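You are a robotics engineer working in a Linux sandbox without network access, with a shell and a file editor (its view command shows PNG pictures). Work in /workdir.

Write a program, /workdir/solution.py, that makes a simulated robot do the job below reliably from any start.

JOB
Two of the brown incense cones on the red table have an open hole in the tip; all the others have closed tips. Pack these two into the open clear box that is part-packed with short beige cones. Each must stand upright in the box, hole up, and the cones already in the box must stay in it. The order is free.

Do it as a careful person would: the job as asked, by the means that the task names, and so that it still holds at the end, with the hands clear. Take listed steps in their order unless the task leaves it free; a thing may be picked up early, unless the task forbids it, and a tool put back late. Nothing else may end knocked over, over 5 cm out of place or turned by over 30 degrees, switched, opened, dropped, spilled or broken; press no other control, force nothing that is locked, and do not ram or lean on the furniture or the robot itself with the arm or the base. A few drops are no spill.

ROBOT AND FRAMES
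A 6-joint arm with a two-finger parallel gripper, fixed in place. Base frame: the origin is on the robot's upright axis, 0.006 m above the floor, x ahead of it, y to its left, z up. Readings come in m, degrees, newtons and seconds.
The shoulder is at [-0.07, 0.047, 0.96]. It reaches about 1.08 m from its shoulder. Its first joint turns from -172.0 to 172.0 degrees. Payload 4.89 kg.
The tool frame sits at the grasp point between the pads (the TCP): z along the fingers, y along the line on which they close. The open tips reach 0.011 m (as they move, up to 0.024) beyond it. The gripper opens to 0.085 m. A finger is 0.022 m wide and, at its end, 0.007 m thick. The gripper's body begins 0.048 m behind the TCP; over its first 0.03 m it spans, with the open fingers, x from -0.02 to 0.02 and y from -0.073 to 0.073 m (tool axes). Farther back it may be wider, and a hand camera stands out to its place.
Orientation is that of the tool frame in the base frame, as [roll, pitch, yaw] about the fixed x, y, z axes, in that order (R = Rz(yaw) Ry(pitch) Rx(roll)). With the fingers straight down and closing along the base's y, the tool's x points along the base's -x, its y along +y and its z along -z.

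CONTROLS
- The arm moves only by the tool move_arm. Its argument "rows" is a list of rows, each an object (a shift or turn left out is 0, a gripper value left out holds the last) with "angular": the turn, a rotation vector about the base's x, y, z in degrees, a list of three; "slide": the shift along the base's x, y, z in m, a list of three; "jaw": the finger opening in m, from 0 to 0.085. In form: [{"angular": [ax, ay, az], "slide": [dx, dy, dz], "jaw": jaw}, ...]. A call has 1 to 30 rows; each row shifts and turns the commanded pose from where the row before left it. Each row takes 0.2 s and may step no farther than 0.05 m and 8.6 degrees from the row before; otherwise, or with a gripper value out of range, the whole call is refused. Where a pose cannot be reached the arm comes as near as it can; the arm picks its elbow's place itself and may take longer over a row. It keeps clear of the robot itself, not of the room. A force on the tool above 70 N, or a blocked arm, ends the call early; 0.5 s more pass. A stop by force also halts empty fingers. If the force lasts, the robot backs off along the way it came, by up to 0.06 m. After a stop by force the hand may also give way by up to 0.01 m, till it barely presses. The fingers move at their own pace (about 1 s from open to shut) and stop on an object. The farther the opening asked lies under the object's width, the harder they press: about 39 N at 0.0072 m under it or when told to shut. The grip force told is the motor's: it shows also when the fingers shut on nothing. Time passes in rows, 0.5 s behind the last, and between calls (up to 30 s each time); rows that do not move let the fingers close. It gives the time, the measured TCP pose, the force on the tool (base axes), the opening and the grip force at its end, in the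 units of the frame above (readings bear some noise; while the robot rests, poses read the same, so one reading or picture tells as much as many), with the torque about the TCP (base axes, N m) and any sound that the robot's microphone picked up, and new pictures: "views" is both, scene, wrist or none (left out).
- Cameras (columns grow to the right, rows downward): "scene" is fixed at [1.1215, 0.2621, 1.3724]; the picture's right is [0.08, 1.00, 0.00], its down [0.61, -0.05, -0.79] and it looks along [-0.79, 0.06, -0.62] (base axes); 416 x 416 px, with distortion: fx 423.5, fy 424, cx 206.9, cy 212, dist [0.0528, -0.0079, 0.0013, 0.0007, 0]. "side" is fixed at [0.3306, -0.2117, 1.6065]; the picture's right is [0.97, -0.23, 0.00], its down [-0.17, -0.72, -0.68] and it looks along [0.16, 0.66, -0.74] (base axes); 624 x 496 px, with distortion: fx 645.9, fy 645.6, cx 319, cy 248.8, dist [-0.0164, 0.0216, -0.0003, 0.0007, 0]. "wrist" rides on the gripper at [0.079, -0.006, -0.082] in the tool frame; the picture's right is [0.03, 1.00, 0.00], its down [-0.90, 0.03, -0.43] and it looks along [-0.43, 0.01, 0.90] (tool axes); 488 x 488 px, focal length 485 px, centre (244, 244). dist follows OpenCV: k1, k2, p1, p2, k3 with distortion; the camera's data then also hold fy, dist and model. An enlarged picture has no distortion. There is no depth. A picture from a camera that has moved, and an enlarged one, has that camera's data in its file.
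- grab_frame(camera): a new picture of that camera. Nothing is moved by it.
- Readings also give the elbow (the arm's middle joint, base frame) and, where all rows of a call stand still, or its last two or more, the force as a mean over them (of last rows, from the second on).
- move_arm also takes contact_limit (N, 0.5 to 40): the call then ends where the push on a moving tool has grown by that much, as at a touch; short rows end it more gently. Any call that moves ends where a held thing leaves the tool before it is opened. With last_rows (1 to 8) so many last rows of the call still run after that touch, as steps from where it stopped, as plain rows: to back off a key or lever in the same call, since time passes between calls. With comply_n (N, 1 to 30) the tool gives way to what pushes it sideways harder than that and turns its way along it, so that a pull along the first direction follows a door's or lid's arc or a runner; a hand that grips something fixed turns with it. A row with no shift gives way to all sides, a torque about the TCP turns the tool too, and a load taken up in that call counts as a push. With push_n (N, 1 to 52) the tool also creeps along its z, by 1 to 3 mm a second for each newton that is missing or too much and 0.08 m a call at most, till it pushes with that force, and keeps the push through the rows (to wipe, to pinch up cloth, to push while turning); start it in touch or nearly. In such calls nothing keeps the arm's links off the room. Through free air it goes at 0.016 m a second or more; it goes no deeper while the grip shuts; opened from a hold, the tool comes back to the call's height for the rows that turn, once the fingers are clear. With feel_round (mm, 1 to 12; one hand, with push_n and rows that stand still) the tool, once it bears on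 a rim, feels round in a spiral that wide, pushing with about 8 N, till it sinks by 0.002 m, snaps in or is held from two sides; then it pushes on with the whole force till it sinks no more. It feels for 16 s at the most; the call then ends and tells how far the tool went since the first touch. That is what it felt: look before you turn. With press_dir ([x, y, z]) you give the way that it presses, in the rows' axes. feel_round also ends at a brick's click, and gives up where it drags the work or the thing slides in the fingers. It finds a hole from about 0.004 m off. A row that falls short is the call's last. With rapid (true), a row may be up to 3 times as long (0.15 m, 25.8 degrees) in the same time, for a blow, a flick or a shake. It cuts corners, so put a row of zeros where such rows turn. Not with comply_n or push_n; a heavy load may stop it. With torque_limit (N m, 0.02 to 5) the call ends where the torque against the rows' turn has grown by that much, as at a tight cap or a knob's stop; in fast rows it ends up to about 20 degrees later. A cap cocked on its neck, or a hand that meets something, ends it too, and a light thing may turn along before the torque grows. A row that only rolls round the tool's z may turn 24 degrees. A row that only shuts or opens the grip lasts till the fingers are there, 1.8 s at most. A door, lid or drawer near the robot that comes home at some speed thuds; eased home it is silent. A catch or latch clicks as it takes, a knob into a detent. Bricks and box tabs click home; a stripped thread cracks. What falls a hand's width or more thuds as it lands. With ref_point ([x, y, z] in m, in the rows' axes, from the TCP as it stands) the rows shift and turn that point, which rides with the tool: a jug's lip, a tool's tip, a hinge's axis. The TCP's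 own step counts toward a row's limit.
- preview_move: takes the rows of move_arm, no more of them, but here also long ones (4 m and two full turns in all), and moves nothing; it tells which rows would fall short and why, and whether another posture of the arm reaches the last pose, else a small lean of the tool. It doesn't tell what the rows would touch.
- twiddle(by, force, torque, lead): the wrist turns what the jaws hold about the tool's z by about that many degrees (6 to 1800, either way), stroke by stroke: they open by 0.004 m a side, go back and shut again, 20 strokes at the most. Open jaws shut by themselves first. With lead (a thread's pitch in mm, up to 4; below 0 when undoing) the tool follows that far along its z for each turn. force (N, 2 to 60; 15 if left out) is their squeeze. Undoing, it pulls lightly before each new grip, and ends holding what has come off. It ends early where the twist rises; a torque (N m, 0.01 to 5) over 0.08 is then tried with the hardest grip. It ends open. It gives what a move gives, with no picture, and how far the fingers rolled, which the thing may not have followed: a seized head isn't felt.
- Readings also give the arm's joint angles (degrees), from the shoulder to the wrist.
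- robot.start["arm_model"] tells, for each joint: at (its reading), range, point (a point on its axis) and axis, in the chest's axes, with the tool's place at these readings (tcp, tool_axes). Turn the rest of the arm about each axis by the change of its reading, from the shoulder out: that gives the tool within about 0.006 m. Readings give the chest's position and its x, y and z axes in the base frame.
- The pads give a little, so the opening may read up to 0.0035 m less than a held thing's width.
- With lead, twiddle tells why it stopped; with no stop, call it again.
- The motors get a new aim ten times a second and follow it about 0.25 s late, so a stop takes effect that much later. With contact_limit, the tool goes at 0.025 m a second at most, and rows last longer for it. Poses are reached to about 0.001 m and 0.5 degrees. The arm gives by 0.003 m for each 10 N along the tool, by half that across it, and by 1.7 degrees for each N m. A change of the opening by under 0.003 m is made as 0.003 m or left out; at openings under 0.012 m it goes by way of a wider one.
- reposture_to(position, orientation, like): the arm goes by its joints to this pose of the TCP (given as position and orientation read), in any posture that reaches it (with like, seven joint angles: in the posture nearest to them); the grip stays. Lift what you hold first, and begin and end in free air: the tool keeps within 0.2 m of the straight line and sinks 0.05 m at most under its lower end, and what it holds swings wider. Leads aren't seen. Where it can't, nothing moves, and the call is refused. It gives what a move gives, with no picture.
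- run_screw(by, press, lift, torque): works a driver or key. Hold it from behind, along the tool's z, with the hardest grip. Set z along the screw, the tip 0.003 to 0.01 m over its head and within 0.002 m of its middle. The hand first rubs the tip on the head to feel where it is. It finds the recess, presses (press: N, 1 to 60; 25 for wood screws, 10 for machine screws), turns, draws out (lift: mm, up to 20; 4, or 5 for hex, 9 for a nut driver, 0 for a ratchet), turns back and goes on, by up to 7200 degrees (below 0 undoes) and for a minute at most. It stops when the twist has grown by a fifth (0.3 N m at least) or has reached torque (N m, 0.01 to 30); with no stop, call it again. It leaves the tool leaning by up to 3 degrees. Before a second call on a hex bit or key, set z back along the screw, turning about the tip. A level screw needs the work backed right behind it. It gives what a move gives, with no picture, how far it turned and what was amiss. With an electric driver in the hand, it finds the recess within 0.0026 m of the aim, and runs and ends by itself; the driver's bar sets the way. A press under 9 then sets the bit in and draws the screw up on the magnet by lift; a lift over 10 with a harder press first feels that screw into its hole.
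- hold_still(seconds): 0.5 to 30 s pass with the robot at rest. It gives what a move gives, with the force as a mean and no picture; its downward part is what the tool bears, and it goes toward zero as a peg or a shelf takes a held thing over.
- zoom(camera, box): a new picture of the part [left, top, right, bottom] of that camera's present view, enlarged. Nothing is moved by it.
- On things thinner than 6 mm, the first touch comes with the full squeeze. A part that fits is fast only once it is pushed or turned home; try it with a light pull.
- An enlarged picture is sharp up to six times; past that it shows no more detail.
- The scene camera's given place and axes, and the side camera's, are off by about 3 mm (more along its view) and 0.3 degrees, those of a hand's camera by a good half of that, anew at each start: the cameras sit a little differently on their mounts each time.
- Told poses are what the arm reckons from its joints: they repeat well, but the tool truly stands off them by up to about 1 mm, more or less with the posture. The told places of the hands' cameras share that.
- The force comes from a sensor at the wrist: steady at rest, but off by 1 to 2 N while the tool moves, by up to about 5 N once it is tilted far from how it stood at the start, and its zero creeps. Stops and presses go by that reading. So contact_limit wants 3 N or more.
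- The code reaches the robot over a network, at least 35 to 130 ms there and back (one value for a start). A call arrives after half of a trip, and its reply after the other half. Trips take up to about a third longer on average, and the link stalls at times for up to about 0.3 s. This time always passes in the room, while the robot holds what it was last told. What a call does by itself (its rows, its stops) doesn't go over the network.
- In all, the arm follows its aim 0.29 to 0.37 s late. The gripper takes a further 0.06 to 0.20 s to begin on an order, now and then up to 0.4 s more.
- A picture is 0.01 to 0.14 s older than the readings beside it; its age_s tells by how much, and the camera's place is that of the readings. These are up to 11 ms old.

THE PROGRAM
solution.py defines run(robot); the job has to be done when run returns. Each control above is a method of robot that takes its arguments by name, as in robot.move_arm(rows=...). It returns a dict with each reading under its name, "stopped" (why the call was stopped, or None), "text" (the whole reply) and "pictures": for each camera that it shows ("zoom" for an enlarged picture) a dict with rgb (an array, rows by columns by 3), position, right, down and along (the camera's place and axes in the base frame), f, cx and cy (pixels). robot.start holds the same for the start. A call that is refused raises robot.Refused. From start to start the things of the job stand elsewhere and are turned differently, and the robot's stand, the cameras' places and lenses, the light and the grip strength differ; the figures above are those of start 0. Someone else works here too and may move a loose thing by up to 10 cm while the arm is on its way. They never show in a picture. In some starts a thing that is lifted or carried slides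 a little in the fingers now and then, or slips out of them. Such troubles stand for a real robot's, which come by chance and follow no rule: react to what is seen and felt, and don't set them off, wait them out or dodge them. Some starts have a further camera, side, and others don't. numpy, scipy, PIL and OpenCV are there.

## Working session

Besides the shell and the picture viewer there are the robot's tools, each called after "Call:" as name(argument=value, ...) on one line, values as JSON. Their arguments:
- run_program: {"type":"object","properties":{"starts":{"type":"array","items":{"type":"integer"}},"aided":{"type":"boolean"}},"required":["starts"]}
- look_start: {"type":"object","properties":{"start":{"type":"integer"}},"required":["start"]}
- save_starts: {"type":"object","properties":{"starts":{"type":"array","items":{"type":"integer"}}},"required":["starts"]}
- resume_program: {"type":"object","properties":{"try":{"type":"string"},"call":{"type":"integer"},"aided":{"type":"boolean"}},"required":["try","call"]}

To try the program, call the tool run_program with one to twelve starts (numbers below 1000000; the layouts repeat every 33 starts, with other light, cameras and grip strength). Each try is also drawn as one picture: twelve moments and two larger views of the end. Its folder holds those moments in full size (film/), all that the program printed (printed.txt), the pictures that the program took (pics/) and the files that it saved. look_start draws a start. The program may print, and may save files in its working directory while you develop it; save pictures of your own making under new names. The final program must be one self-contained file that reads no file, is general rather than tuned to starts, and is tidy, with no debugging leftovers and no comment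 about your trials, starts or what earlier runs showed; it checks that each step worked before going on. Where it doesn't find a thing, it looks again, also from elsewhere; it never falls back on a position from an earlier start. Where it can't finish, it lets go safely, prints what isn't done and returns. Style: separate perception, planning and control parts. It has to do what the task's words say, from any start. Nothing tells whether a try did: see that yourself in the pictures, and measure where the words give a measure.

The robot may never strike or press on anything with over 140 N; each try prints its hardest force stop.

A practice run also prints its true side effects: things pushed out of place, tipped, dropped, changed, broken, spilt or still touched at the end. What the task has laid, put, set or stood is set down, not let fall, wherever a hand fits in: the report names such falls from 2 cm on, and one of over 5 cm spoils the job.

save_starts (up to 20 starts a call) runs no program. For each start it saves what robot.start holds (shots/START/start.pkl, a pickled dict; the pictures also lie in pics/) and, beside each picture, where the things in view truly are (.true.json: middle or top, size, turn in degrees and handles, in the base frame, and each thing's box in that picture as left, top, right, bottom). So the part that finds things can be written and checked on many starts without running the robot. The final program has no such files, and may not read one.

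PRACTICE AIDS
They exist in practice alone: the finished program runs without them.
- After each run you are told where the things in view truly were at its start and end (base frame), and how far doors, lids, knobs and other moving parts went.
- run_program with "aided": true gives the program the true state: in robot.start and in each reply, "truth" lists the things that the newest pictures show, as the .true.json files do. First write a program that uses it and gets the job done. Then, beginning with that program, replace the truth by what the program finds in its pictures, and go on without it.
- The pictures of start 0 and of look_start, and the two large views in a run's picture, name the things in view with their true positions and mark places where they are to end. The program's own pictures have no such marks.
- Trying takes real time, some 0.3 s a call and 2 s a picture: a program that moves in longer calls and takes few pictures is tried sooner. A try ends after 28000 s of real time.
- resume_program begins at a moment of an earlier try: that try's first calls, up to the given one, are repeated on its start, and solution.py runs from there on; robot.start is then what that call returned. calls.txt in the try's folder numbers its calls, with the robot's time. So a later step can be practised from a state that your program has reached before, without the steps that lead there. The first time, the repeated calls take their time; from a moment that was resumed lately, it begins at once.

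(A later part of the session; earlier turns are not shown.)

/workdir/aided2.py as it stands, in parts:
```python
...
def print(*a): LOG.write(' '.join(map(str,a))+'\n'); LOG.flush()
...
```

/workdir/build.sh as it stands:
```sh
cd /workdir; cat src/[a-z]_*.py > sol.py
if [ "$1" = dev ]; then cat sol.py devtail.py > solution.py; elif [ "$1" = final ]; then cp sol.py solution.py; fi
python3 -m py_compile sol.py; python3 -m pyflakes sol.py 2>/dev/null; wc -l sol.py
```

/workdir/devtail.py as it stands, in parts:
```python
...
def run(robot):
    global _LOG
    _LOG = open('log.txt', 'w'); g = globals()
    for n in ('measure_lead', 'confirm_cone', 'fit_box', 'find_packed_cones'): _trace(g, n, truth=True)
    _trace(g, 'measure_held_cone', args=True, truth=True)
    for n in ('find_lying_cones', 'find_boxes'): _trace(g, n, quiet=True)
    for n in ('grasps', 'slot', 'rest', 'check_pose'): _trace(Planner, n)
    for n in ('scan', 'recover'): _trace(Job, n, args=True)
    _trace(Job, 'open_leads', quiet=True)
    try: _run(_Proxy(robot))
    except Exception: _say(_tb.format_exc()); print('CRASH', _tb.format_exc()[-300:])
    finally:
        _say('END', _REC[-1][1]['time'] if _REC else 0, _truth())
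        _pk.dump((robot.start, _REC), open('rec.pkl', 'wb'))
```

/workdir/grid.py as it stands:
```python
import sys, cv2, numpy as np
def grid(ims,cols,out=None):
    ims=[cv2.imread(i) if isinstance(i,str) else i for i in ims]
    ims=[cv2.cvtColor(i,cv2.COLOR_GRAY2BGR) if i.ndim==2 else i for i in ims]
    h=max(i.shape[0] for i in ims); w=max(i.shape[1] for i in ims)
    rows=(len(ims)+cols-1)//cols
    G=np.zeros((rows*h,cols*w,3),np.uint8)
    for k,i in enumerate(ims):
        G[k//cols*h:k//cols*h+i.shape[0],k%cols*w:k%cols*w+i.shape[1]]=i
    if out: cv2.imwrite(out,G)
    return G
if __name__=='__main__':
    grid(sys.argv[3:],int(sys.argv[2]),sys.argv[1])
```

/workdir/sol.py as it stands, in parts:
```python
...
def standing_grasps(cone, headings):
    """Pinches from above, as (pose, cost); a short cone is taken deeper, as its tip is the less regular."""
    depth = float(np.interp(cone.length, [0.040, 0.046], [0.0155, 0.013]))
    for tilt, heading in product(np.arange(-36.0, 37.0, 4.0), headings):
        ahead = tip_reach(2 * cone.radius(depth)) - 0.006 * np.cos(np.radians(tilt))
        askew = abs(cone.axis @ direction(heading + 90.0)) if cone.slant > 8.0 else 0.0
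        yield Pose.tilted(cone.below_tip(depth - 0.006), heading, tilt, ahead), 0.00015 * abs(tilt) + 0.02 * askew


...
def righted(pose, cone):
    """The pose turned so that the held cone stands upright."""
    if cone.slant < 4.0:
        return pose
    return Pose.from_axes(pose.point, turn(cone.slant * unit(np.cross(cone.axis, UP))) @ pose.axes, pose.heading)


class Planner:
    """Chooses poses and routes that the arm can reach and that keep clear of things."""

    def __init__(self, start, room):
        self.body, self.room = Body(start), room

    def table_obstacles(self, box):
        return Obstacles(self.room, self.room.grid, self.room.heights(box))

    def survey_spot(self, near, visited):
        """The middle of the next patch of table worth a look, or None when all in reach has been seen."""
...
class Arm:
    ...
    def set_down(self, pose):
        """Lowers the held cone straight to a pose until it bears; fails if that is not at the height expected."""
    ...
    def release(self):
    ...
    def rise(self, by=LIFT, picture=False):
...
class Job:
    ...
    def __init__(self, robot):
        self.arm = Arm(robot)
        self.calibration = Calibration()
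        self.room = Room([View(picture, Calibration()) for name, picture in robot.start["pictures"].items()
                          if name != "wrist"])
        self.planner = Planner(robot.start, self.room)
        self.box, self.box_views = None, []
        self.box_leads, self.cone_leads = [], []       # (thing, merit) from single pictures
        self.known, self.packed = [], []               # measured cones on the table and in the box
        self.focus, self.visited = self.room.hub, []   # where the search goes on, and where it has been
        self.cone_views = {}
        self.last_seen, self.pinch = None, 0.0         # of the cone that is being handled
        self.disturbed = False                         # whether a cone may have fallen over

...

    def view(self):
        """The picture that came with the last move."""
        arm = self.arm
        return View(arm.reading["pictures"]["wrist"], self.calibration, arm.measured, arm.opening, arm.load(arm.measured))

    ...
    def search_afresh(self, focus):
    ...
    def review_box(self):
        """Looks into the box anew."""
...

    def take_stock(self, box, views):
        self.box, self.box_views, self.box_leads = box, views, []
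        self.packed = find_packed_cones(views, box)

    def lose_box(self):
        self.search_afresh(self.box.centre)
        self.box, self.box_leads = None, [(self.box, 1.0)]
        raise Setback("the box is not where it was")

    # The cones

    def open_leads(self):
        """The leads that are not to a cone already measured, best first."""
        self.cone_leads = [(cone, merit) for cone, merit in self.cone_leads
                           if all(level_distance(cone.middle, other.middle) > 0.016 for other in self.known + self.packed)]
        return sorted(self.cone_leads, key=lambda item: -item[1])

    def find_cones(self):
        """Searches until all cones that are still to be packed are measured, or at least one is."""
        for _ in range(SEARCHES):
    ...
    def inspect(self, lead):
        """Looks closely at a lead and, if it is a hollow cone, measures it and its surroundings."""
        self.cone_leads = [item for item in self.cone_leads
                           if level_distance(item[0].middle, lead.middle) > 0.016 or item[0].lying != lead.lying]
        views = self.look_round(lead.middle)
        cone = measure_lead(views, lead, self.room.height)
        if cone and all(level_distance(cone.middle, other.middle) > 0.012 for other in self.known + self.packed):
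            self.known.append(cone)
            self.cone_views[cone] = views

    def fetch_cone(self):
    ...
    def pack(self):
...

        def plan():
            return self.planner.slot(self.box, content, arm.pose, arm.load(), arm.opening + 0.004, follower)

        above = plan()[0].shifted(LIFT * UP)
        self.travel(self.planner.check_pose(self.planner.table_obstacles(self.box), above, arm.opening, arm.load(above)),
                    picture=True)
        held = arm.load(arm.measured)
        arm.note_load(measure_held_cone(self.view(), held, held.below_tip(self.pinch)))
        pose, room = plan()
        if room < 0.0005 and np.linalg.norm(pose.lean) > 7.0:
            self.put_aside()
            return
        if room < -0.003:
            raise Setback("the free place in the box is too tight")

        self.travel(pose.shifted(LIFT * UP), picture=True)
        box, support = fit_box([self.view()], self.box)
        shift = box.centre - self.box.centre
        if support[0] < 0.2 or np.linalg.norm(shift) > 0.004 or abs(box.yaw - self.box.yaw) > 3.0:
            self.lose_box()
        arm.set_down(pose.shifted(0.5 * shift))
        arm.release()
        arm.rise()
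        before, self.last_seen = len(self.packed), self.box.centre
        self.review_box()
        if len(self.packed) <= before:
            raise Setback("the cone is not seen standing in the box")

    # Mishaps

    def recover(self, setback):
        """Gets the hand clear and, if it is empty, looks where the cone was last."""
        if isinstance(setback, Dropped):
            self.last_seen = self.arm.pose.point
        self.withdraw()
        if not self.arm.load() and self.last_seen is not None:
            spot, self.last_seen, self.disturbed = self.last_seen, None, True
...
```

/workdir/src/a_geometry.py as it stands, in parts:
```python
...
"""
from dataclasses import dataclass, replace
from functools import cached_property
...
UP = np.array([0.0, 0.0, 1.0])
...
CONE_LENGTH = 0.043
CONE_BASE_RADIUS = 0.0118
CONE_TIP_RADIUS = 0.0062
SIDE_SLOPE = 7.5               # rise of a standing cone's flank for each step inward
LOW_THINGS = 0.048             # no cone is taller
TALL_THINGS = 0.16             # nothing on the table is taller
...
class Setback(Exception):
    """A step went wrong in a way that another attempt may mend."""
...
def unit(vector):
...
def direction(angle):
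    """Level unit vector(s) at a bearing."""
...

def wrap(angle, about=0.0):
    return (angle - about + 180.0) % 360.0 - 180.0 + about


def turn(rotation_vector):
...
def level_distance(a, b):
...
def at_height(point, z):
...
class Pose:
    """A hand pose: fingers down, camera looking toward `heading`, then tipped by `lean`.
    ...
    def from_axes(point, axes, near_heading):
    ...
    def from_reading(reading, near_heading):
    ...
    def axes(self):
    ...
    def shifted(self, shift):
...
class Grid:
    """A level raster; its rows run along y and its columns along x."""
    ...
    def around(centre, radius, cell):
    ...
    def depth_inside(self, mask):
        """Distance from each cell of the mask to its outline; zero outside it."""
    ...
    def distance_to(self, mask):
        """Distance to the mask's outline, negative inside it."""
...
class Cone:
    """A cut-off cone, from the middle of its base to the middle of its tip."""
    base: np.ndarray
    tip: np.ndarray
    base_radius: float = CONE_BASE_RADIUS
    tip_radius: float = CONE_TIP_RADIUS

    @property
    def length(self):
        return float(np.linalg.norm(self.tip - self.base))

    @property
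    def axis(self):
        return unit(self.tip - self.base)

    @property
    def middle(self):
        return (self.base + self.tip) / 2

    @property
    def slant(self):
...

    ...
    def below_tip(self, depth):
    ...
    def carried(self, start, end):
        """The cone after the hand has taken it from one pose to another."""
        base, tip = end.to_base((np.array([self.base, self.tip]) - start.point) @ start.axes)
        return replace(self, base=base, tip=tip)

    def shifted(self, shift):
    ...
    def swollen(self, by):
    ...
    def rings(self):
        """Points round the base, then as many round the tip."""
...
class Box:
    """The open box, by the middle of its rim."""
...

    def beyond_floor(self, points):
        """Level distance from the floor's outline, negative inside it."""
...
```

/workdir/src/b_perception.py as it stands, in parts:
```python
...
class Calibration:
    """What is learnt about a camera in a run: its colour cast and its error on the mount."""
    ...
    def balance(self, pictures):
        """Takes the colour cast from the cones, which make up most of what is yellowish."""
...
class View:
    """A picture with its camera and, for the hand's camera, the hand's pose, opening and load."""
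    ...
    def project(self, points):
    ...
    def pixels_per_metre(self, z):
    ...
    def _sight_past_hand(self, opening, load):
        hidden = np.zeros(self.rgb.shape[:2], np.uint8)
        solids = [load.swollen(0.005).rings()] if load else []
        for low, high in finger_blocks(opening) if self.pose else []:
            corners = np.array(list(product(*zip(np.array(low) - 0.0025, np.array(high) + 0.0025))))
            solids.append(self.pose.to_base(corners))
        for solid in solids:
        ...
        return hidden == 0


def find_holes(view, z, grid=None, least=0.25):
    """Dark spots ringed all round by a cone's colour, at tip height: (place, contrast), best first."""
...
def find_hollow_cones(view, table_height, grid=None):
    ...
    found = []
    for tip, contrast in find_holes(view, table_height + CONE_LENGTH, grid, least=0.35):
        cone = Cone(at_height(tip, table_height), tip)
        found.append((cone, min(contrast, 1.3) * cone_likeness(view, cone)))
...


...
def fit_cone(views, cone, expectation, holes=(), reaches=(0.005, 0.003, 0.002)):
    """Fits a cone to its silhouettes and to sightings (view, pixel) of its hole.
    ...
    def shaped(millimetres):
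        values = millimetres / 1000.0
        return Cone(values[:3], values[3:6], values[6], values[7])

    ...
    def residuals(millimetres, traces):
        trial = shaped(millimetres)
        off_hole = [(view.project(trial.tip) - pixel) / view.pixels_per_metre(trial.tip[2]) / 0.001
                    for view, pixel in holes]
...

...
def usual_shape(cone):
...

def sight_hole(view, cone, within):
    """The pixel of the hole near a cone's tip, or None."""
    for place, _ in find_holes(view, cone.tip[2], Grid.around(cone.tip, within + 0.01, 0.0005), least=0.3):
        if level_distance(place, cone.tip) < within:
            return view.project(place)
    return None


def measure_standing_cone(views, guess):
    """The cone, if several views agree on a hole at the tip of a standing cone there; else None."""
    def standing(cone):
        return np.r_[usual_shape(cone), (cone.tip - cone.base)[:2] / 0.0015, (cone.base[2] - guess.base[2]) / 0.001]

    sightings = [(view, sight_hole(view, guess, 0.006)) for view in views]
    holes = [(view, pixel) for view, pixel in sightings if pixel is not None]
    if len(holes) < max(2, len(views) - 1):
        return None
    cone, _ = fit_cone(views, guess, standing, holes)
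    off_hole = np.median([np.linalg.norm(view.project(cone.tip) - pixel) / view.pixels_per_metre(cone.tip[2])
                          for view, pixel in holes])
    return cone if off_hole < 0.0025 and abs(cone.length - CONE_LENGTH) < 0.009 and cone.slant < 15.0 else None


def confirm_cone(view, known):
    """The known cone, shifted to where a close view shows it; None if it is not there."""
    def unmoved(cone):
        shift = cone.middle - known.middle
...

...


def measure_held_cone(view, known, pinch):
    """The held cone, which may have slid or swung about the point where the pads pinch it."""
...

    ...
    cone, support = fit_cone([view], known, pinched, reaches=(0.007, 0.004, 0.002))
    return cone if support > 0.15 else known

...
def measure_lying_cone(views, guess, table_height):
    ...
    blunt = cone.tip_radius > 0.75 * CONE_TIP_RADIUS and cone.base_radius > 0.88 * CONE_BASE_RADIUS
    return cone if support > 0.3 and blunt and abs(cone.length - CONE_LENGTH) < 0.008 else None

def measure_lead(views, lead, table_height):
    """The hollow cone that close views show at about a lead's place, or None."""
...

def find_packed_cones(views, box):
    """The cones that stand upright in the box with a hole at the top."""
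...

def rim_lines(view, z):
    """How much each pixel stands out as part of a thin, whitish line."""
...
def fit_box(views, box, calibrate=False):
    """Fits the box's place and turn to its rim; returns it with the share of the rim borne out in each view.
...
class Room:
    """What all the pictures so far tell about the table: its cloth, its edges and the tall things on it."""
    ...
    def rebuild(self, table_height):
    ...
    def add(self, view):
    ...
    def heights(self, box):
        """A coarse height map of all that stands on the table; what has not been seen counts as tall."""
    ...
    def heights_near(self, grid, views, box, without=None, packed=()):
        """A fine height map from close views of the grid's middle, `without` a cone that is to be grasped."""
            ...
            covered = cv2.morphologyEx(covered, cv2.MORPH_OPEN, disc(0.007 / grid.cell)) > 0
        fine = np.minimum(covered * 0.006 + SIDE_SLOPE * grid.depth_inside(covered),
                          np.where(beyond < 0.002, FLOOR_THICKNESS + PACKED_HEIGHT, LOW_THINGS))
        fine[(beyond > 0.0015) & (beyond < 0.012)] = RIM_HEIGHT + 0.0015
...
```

View /workdir/my/g.png

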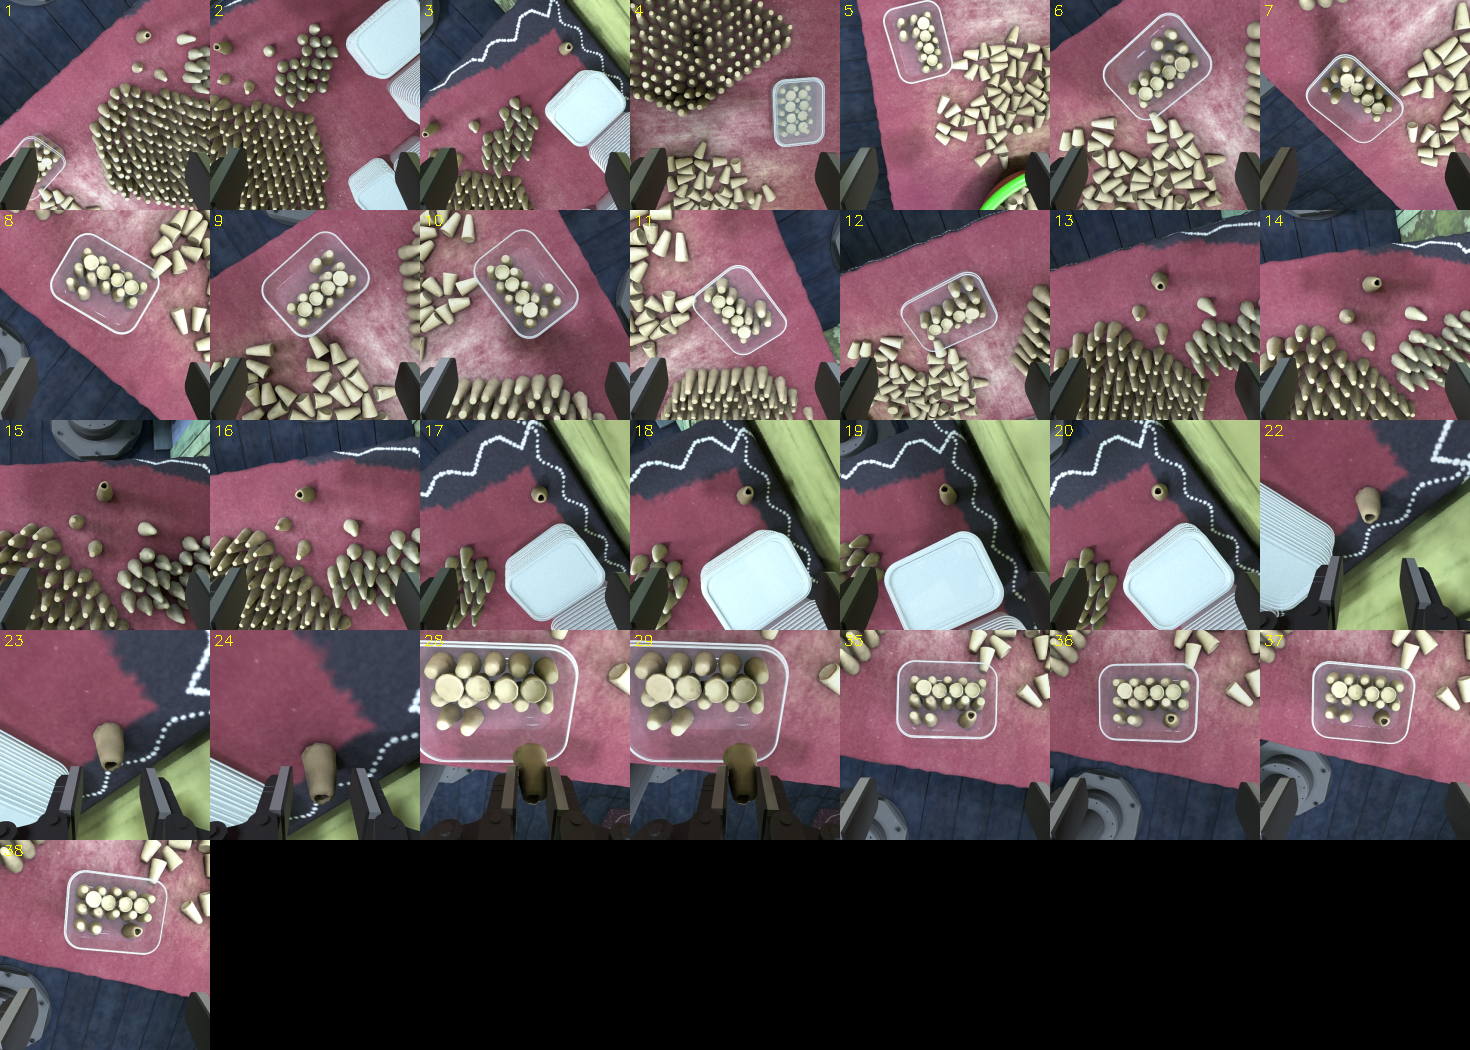

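```bash
cd /workdir && cat > replay.py <<'E'
"""Replays a recorded try through the present code (valid while it makes the same calls)."""
import pickle, numpy as np, cv2, sol as S
from grid import grid
np.set_printoptions(suppress=True,precision=1,linewidth=200)
def load(run): return pickle.load(open(f'runs/{run}/rec.pkl','rb'))
def mkviews(run,cal=None):
    st,rec=load(run); cal=cal or S.Calibration(); V={}
    for i,(k,r) in enumerate(rec):
        if r['pictures'].get('wrist'):
            j=r['joint angles']; V[i+1]=S.View(r['pictures']['wrist'],cal,S.Pose.from_reading(r,j[0]-j[-1]),r['gripper_width']); V[i+1].r=r
    cal.balance([V[i].rgb for i in sorted(V)[:4]])
    return st,rec,V,cal
def crop(v,cone,size=300,half=0.035,cls=False,more=()):
    c=v.project(cone.middle); h=half*v.focal[0]/((cone.middle-v.origin)@v.axes[2]); k=size/(2*h)
    M=np.array([[k,0,size/2-k*c[0]],[0,k,size/2-k*c[1]]])
    src=PAL[v.classes] if cls else np.clip(v.rgb[...,::-1],0,255).astype('u1')
    im=cv2.warpAffine(src,M,(size,size),flags=cv2.INTER_CUBIC if not cls else 0)
    for cn,col in [(cone,(0,255,0))]+[(m,(255,255,0)) for m in more]:
        P=v.project(cn.rings())@M[:,:2].T+M[:,2]
        for p in P: cv2.circle(im,tuple(int(round(x)) for x in p),1,col,-1)
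    return im
PAL=np.array([(0,0,0),(60,40,160),(120,40,0),(90,190,220),(110,110,110),(240,240,240)],'u1')
E
python3 - <<'E'
from replay import *
st,rec,V,cal=mkviews('009_start0'); print(cal.white*100)
box,sup=S.fit_box([V[i] for i in range(6,13)],S.Box(np.array([.664,.205,.80]),-39.),True); print(cal.mount*[1e3,1e3,1e3,10,10,10])
z=box.table_height
c1=S.measure_lead([V[i] for i in range(13,17)],S.Cone(np.array([.408,.41,z]),np.array([.408,.41,z+.043])),z)
c2=S.measure_lead([V[i] for i in range(17,21)],S.Cone(np.array([.263,.666,z]),np.array([.263,.666,z+.043])),z)
ims=[crop(V[14],c1,half=.025),crop(V[15],c1,half=.025),crop(V[19],c2,half=.025),crop(V[22],c2),crop(V[24],c2)]
h=c2.carried(V[24].pose,V[28].pose)
ims+=[crop(V[28],h),crop(V[28],h,cls=True)]
print([ (t['size'],t['centre'],t.get('foot_top_z')) for t in V[13].r['truth'] if 'hollow' in t['name']], z)
room=S.Room([S.View(st['pictures']['scene'],S.Calibration())]); [room.add(V[i]) for i in range(1,21)]; room.rebuild(z)
g=S.Grid.around(box.centre,.075,.001)
for vs in (range(6,13),range(35,39)):
    H=room.heights_near(g,[V[i] for i in vs],box); im=cv2.resize(cv2.applyColorMap((H/.05*255).clip(0,255).astype('u1'),cv2.COLORMAP_VIRIDIS),(300,300),interpolation=0)
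    for t in V[36].r['truth']:
        if t['name'].startswith('short'): cv2.circle(im,tuple(int(x) for x in ((np.array(t['centre'][:2])-g.low)*2000+1)),int(t['size'][0]*1000),(0,0,255),1)
    ims.append(im)
H=room.heights(box); ims.append(cv2.resize(cv2.applyColorMap((H/.16*255).clip(0,255).astype('u1'),cv2.COLORMAP_VIRIDIS)[::-1],(300,300),interpolation=0))
grid(ims,5,'my/g.png')
E
```

```text
[-11.1  -4.8]
[ 0.7 -0.3 -0.6 -0.3  1.2  1.3]
[([0.024, 0.024, 0.04], [0.264, 0.668, 0.773], [0.753, 0.793]), ([0.024, 0.024, 0.046], [0.408, 0.41, 0.777], [0.754, 0.8])] 0.7527151928316569
```

View /workdir/my/g.png

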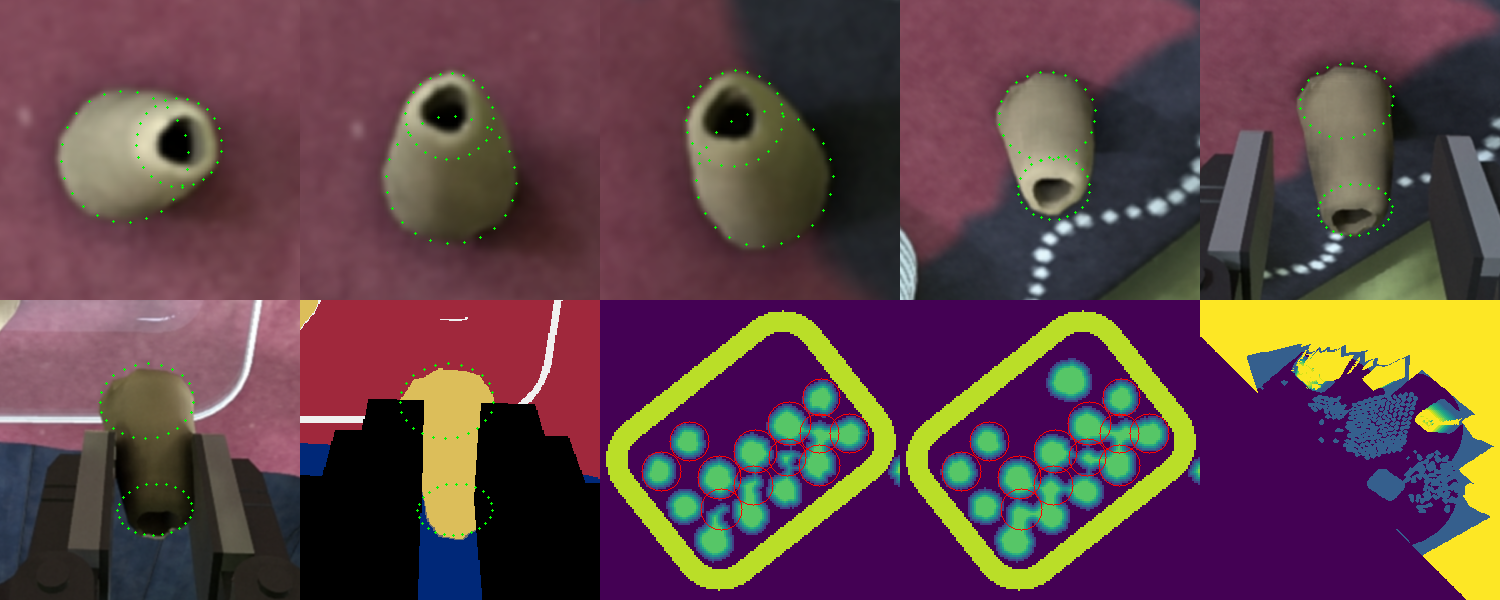

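```bash
cd /workdir && cat > ed.py <<'E'
def sub(part, old, new, count=1):
    import glob
    p=glob.glob(f'/workdir/src/{part}_*.py')[0]; s=open(p).read()
    assert s.count(old)>=1, ('missing',old[:60])
    assert count==0 or s.count(old)==count, ('many',s.count(old),old[:60])
    open(p,'w').write(s.replace(old,new))
def cut(part, begin, end, new):
    import glob
    p=glob.glob(f'/workdir/src/{part}_*.py')[0]; s=open(p).read()
    assert s.count(begin)==1, ('begin',s.count(begin),begin)
    i=s.index(begin); j=s.index(end,i+1) if end else len(s)
    open(p,'w').write(s[:i]+new+s[j:])
E
python3 - <<'E'
from ed import *
sub('a',"CONE_TIP_RADIUS = 0.0062\n","CONE_TIP_RADIUS = 0.0062\nHOLE_DEPTH = 0.004             # where a hole looks darkest, below the tip\n")
sub('a',"from dataclasses import dataclass, replace","from dataclasses import dataclass, field, replace")
sub('a',"    tip_radius: float = CONE_TIP_RADIUS\n","    tip_radius: float = CONE_TIP_RADIUS\n    plumb: np.ndarray = field(default_factory=UP.copy)     # square to the base; a hand-made cone is a little askew\n")
sub('a',"        return replace(self, base=base, tip=tip)","        return replace(self, base=base, tip=tip, plumb=end.axes @ (self.plumb @ start.axes))")
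sub('a','''    @property
    def slant(self):
        return float(np.degrees(np.arccos(np.clip(self.axis[2], -1.0, 1.0))))
''','''    @property
    def hole(self):
        return self.below_tip(HOLE_DEPTH)

    @property
    def slant(self):
        return off_upright(self.axis)
''')
sub('a','''def wrap(angle''','''def off_upright(vector):
    return float(np.degrees(np.arctan2(np.hypot(vector[0], vector[1]), vector[2])))


def wrap(angle''')
sub('a','''    def beyond_floor(self''','''    @property
    def pose(self):
        return Pose(self.centre, self.yaw, np.zeros(3))

    def beyond_floor(self''')
sub('b',"np.array(low) - 0.0025, np.array(high) + 0.0025","np.array(low) - margin, np.array(high) + margin")
sub('b',"        solids = [load.swollen(0.005).rings()] if load else []\n","        solids = [load.swollen(0.005).rings()] if load else []\n        margin = 0.0025 if self.pose and opening > 0.05 else 0.001\n")
sub('b',"        return Cone(values[:3], values[3:6], values[6], values[7])","        return Cone(values[:3], values[3:6], values[6], values[7], cone.plumb)")
sub('b',"(view.project(trial.tip) - pixel)","(view.project(trial.hole) - pixel)")
cut('b',"def sight_hole(","def confirm_cone(",'''def sight_hole(view, cone, within):
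    """The pixel and the contrast of the hole near a cone's tip, or None."""
    for place, contrast in find_holes(view, cone.hole[2], Grid.around(cone.hole, within + 0.01, 0.0005), least=0.3):
        if level_distance(place, cone.hole) < within:
            return view.project(place), contrast
    return None


def measure_standing_cone(views, guess):
    """The cone, if several views agree on a hole at the tip of a standing cone there; else None."""
    def standing(cone):
        return np.r_[usual_shape(cone), (cone.tip - cone.base)[:2] / 0.002, (cone.base[2] - guess.base[2]) / 0.0005]

    sightings = [(view, *sighting) for view in views if (sighting := sight_hole(view, guess, 0.006))]
    if len(sightings) < 0.7 * len(views) or np.median([contrast for _, _, contrast in sightings]) < 0.5:
        return None
    holes = [(view, pixel) for view, pixel, _ in sightings]
    cone, support = fit_cone(views, guess, standing, holes)
    off_hole = np.median([np.linalg.norm(view.project(cone.hole) - pixel) / view.pixels_per_metre(cone.hole[2])
                          for view, pixel in holes])
    if off_hole > 0.002 or support < 0.25 or abs(cone.length - CONE_LENGTH) > 0.009 or cone.slant > 30.0:
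        return None
    return replace(cone, plumb=UP if cone.slant < ASKEW else cone.axis)


''')
sub('a',"SIDE_SLOPE = 7.5 ","ASKEW = 11.0                   # no cone that stands squarely slants more\nSIDE_SLOPE = 7.5 ")
sub('b',"    return cone if support > 0.15 else known","    return replace(cone, plumb=unit(known.plumb + cone.axis - known.axis)) if support > 0.15 else known")
sub('b',"    return cone if support > 0.3 and blunt and abs(cone.length - CONE_LENGTH) < 0.008 else None","    fits = support > 0.3 and abs(cone.length - CONE_LENGTH) < 0.008\n    return replace(cone, plumb=cone.axis) if fits and blunt else None")
sub('b','''    for tip, contrast in find_holes(view, table_height + CONE_LENGTH, grid, least=0.35):
        cone = Cone(at_height(tip, table_height), tip)''','''    for hole, contrast in find_holes(view, table_height + CONE_LENGTH - HOLE_DEPTH, grid, least=0.35):
        cone = Cone(at_height(hole, table_height), hole + HOLE_DEPTH * UP)''')
cut('b',"def find_packed_cones(","def rim_lines(","")
sub('b',"        fine = np.minimum(covered * 0.006 + SIDE_SLOPE * grid.depth_inside(covered),\n                          np.where(","        fine = np.clip(SIDE_SLOPE * (0.0012 - grid.distance_to(covered)), 0.0,\n                       np.where(")
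cut('c',"    if cone.slant < 4.0:","\n\nclass Planner",'''    error = off_upright(cone.plumb)
    if error < 4.0:
        return pose
    return Pose.from_axes(pose.point, turn(error * unit(np.cross(cone.plumb, UP))) @ pose.axes, pose.heading)
''')
sub('c',"        askew = abs(cone.axis @ direction(heading + 90.0)) if cone.slant > 8.0 else 0.0\n","        askew = abs(cone.plumb @ direction(heading + 90.0))\n")
cut('e',"    def take_stock(","    # The cones",'''    def take_stock(self, box, views):
        """Keeps as packed only those cones that these views show standing in the box, hole up."""
        if self.last_box:
            box = replace(box, yaw=self.last_box.yaw + wrap(2 * (box.yaw - self.last_box.yaw)) / 2)
        expected = [cone.carried(self.last_box.pose, box.pose) for cone in self.packed]
        seen = [measure_standing_cone(views, cone.shifted((box.floor_height - cone.base[2]) * UP)) for cone in expected]
        self.packed = [cone for cone in seen if cone and cone.slant < ASKEW]
        self.box = self.last_box = box
        self.box_views, self.box_leads = views, []
        if len(self.packed) < len(expected):
            self.last_seen = box.centre
            raise Setback("a cone is not seen standing where it was put")

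    def lose_box(self):
        self.search_afresh(self.box.centre)
        self.box, self.box_leads = None, [(self.box, 1.0)]
        raise Setback("the box is not where it was")

''')
sub('e',"        self.box, self.box_views = None, []","        self.box, self.last_box, self.box_views = None, None, []")
cut('e',"        arm.set_down(pose.shifted(0.5 * shift))","    # Mishaps",'''        arm.set_down(pose.shifted(0.5 * shift))
        self.packed.append(arm.load())
        self.last_seen = None
        arm.release()
        arm.rise()
        self.review_box()

''')
sub('e','''            self.known.append(cone)
            self.cone_views[cone] = views
''','''            if self.box.beyond_floor(cone.base) < 0.0 and cone.slant < ASKEW:
                self.packed.append(cone)
            else:
                self.known.append(cone)
                self.cone_views[cone] = views
''')
sub('e','''    def view(self):
        """The picture that came with the last move."""
        arm = self.arm
        return View(arm.reading["pictures"]["wrist"], self.calibration, arm.measured, arm.opening, arm.load(arm.measured))''','''    def view(self, of_load=False):
        """The picture that came with the last move; unless it is `of_load`, a held cone is masked out."""
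        arm = self.arm
        masked = None if of_load else arm.load(arm.measured)
        return View(arm.reading["pictures"]["wrist"], self.calibration, arm.measured, arm.opening, masked)''')
sub('e',"measure_held_cone(self.view(), ","measure_held_cone(self.view(of_load=True), ")
E
sed -i "s/'fit_box', 'find_packed_cones')/'fit_box', 'measure_standing_cone')/; s/for n in ('measure_lead', /for n in ('measure_lying_cone', /; s/    _trace(Job, 'open_leads', quiet=True)/    _trace(Job, 'inspect', args=True)/" devtail.py; sh build.sh dev
```

```text
1648 sol.py
```

Call:
run_program(starts=[0,7,10], aided=true)

```text
start 0: the program ran to its end; ended at 180 s after 69 calls; force stops 0; side effects: none; picture: runs/010_start0/film.png
truly, at the start (base frame, m): dark hollow-tipped incense cone middle [0.264, 0.668, 0.773], turned 168.0 degrees; open box top [0.665, 0.204, 0.755], turned -38.0 degrees; dark hollow-tipped incense cone middle [0.408, 0.41, 0.777], turned 142.0 degrees; pale slim incense cone middle [0.365, 0.569, 0.774], turned -47.0 degrees; pale slim incense cone middle [0.384, 0.548, 0.771], turned -47.0 degrees; pale slim incense cone middle [0.387, 0.571, 0.771], turned -47.0 degrees; pale slim incense cone middle [0.409, 0.487, 0.772], turned -8.0 degrees; pale slim incense cone middle [0.385, 0.593, 0.771], turned -47.0 degrees; pale slim incense cone middle [0.404, 0.557, 0.771], turned -47.0 degrees; pale slim incense cone middle [0.405, 0.583, 0.771], turned -47.0 degrees; pale slim incense cone middle [0.402, 0.605, 0.771], turned -47.0 degrees; clear box lid middle [0.374, 0.701, 0.806], turned -46.0 degrees; pale slim incense cone middle [0.424, 0.555, 0.771], turned -47.0 degrees; pale slim incense cone middle [0.43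, 0.534, 0.772], turned -47.0 degrees; clear box lid middle [0.375, 0.701, 0.802], turned -46.0 degrees; pale slim incense cone middle [0.436, 0.513, 0.772], turned -47.0 degrees
truly, at the end (base frame, m): dark hollow-tipped incense cone middle [0.676, 0.167, 0.775], turned -16.0 degrees; open box top [0.665, 0.204, 0.755], turned -38.0 degrees; dark hollow-tipped incense cone middle [0.652, 0.184, 0.779], turned -166.0 degrees; short incense cone middle [0.649, 0.234, 0.776], turned -37.0 degrees; short incense cone middle [0.647, 0.249, 0.773], turned -37.0 degrees; short incense cone middle [0.665, 0.222, 0.77], turned -38.0 degrees; short incense cone middle [0.665, 0.237, 0.772], turned -38.0 degrees; short incense cone middle [0.632, 0.232, 0.77], turned -38.0 degrees; mottled tan incense cone middle [0.613, 0.333, 0.775], turned -47.0 degrees; short incense cone middle [0.682, 0.208, 0.772], turned -38.0 degrees; short incense cone middle [0.648, 0.218, 0.769], turned -37.0 degrees; mottled tan incense cone middle [0.655, 0.349, 0.775], turned -47.0 degrees; mottled tan incense cone middle [0.635, 0.34, 0.769], turned -47.0 degrees; short incense cone middle [0.619, 0.215, 0.77], turned -38.0 degrees; short incense cone middle [0.682, 0.225, 0.77], turned -38.0 degrees; part-packed cone box middle [0.665, 0.204, 0.776], turned -38.0 degrees
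Setback: the cone is not where it was.
Setback: the cone did not come to stand at the height expected.
Both hollow cones stand in the box, hole up.

start 7: the program ran to its end; ended at 231 s after 105 calls; force stops 0; side effects: none; picture: runs/010_start7/film.png
truly, at the start (base frame, m): dark hollow-tipped incense cone middle [0.279, 0.63, 0.77], turned 10.0 degrees; open box top [0.635, 0.361, 0.752], turned -43.0 degrees; dark hollow-tipped incense cone middle [0.476, 0.867, 0.773], turned -145.0 degrees; pale slim incense cone middle [0.274, 0.731, 0.768], turned -63.0 degrees; pale slim incense cone middle [0.306, 0.685, 0.771], turned -42.0 degrees; pale slim incense cone middle [0.327, 0.666, 0.768], turned -42.0 degrees; pale slim incense cone middle [0.328, 0.689, 0.768], turned -42.0 degrees; pale slim incense cone middle [0.36, 0.594, 0.769], turned -33.0 degrees; pale slim incense cone middle [0.346, 0.677, 0.768], turned -42.0 degrees; pale slim incense cone middle [0.345, 0.703, 0.768], turned -42.0 degrees; clear box lid middle [0.305, 0.818, 0.803], turned -42.0 degrees; clear box lid middle [0.305, 0.818, 0.799], turned -41.0 degrees; pale slim incense cone middle [0.341, 0.725, 0.768], turned -42.0 degrees; pale slim incense cone middle [0.367, 0.676, 0.768], turned -42.0 degrees; pale slim incense cone middle [0.374, 0.656, 0.769], turned -42.0 degrees; clear box lid middle [0.305, 0.818, 0.795], turned -41.0 degrees
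truly, at the end (base frame, m): dark hollow-tipped incense cone middle [0.64, 0.322, 0.772], turned 19.0 degrees; open box top [0.635, 0.361, 0.752], turned -43.0 degrees; dark hollow-tipped incense cone middle [0.476, 0.867, 0.773], turned -145.0 degrees; empty clear box middle [0.376, 0.903, 0.865], turned -41.0 degrees; empty clear box middle [0.376, 0.903, 0.858], turned -41.0 degrees; empty clear box middle [0.376, 0.903, 0.851], turned -41.0 degrees; empty clear box middle [0.376, 0.903, 0.844], turned -41.0 degrees; empty clear box middle [0.376, 0.903, 0.836], turned -41.0 degrees; black canister lid middle [0.443, 0.983, 0.883], turned -42.0 degrees; empty clear box middle [0.376, 0.903, 0.829], turned -41.0 degrees; empty clear box middle [0.376, 0.903, 0.822], turned -41.0 degrees; white plastic spoon middle [0.523, 0.939, 0.869], turned -113.0 degrees; empty clear box middle [0.376, 0.903, 0.815], turned -41.0 degrees; powder-stained plastic box middle [0.548, 0.949, 0.865], turned 50.0 degrees; empty clear box middle [0.548, 0.949, 0.858], turned 50.0 degrees; empty clear box middle [0.376, 0.903, 0.808], turned -41.0 degrees
Setback: the cone has slipped out of the fingers.
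Setback: there is no room to grasp the cone.
Setback: there is no room to grasp the cone.
Setback: there is no room to grasp the cone.
Setback: there is no room to grasp the cone.
Setback: there is no room to grasp the cone.
Setback: there is no room to grasp the cone.
Setback: there is no room to grasp the cone.
Setback: there is no room to grasp the cone.
Setback: there is no room to grasp the cone.
Setback: there is no room to grasp the cone.
Setback: there is no room to grasp the cone.
Setback: there is no room to grasp the cone.
Not done: 1 of 2 hollow cones are packed; too many attempts went wrong.

start 10: the program ran to its end; ended at 238 s after 105 calls; force stops 0; side effects: cone dark tipped; cone dark was dropped, not set down; picture: runs/010_start10/film.png
truly, at the start (base frame, m): dark hollow-tipped incense cone middle [0.37, 0.583, 0.782], turned -33.0 degrees; open box top [0.644, 0.376, 0.764], turned -50.0 degrees; dark hollow-tipped incense cone middle [0.455, 0.85, 0.785], turned 149.0 degrees; short incense cone middle [0.672, 0.343, 0.781], turned -50.0 degrees; short incense cone middle [0.658, 0.359, 0.781], turned -51.0 degrees; short incense cone middle [0.612, 0.378, 0.781], turned -50.0 degrees; short incense cone middle [0.675, 0.36, 0.781], turned -50.0 degrees; part-packed cone box middle [0.644, 0.376, 0.784], turned -50.0 degrees; short incense cone middle [0.661, 0.376, 0.781], turned -50.0 degrees; short incense cone middle [0.645, 0.377, 0.779], turned -50.0 degrees; short incense cone middle [0.689, 0.358, 0.781], turned -50.0 degrees; short incense cone middle [0.601, 0.395, 0.778], turned -50.0 degrees; short incense cone middle [0.648, 0.392, 0.778], turned -50.0 degrees; short incense cone middle [0.678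, 0.376, 0.778], turned -50.0 degrees; short incense cone middle [0.635, 0.408, 0.785], turned -49.0 degrees; short incense cone middle [0.617, 0.41, 0.779], turned -50.0 degrees
truly, at the end (base frame, m): dark hollow-tipped incense cone middle [0.641, 0.336, 0.784], turned 136.0 degrees; open box top [0.644, 0.376, 0.764], turned -50.0 degrees; dark hollow-tipped incense cone middle [0.396, 0.848, 0.771], turned 75.0 degrees; empty clear box middle [0.361, 0.934, 0.877], turned -38.0 degrees; empty clear box middle [0.361, 0.934, 0.87], turned -38.0 degrees; empty clear box middle [0.361, 0.934, 0.863], turned -38.0 degrees; clear box lid middle [0.295, 0.845, 0.815], turned -39.0 degrees; clear box lid middle [0.295, 0.845, 0.811], turned -38.0 degrees; empty clear box middle [0.361, 0.934, 0.855], turned -38.0 degrees; clear box lid middle [0.295, 0.845, 0.807], turned -38.0 degrees; empty clear box middle [0.361, 0.934, 0.848], turned -38.0 degrees; pale slim incense cone middle [0.383, 0.726, 0.782], turned -39.0 degrees; clear box lid middle [0.294, 0.845, 0.803], turned -38.0 degrees; pale slim incense cone middle [0.361, 0.749, 0.78], turned -39.0 degrees; pale slim incense cone middle [0.383, 0.748, 0.78], turned -39.0 degrees; pale slim incense cone middle [0.362, 0.728, 0.78], turned -39.0 degrees
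Setback: the cone has slipped out of the fingers.
Setback: there is no room to grasp the fallen cone.
Setback: there is no room to grasp the fallen cone.
Setback: there is no room to grasp the fallen cone.
Setback: there is no room to grasp the fallen cone.
Setback: there is no room to grasp the fallen cone.
Setback: there is no room to grasp the fallen cone.
Setback: there is no room to grasp the fallen cone.
Setback: there is no room to grasp the fallen cone.
Setback: there is no room to grasp the fallen cone.
Setback: there is no room to grasp the fallen cone.
Setback: there is no room to grasp the fallen cone.
Setback: there is no room to grasp the fallen cone.
Not done: 1 of 2 hollow cones are packed; too many attempts went wrong.
```

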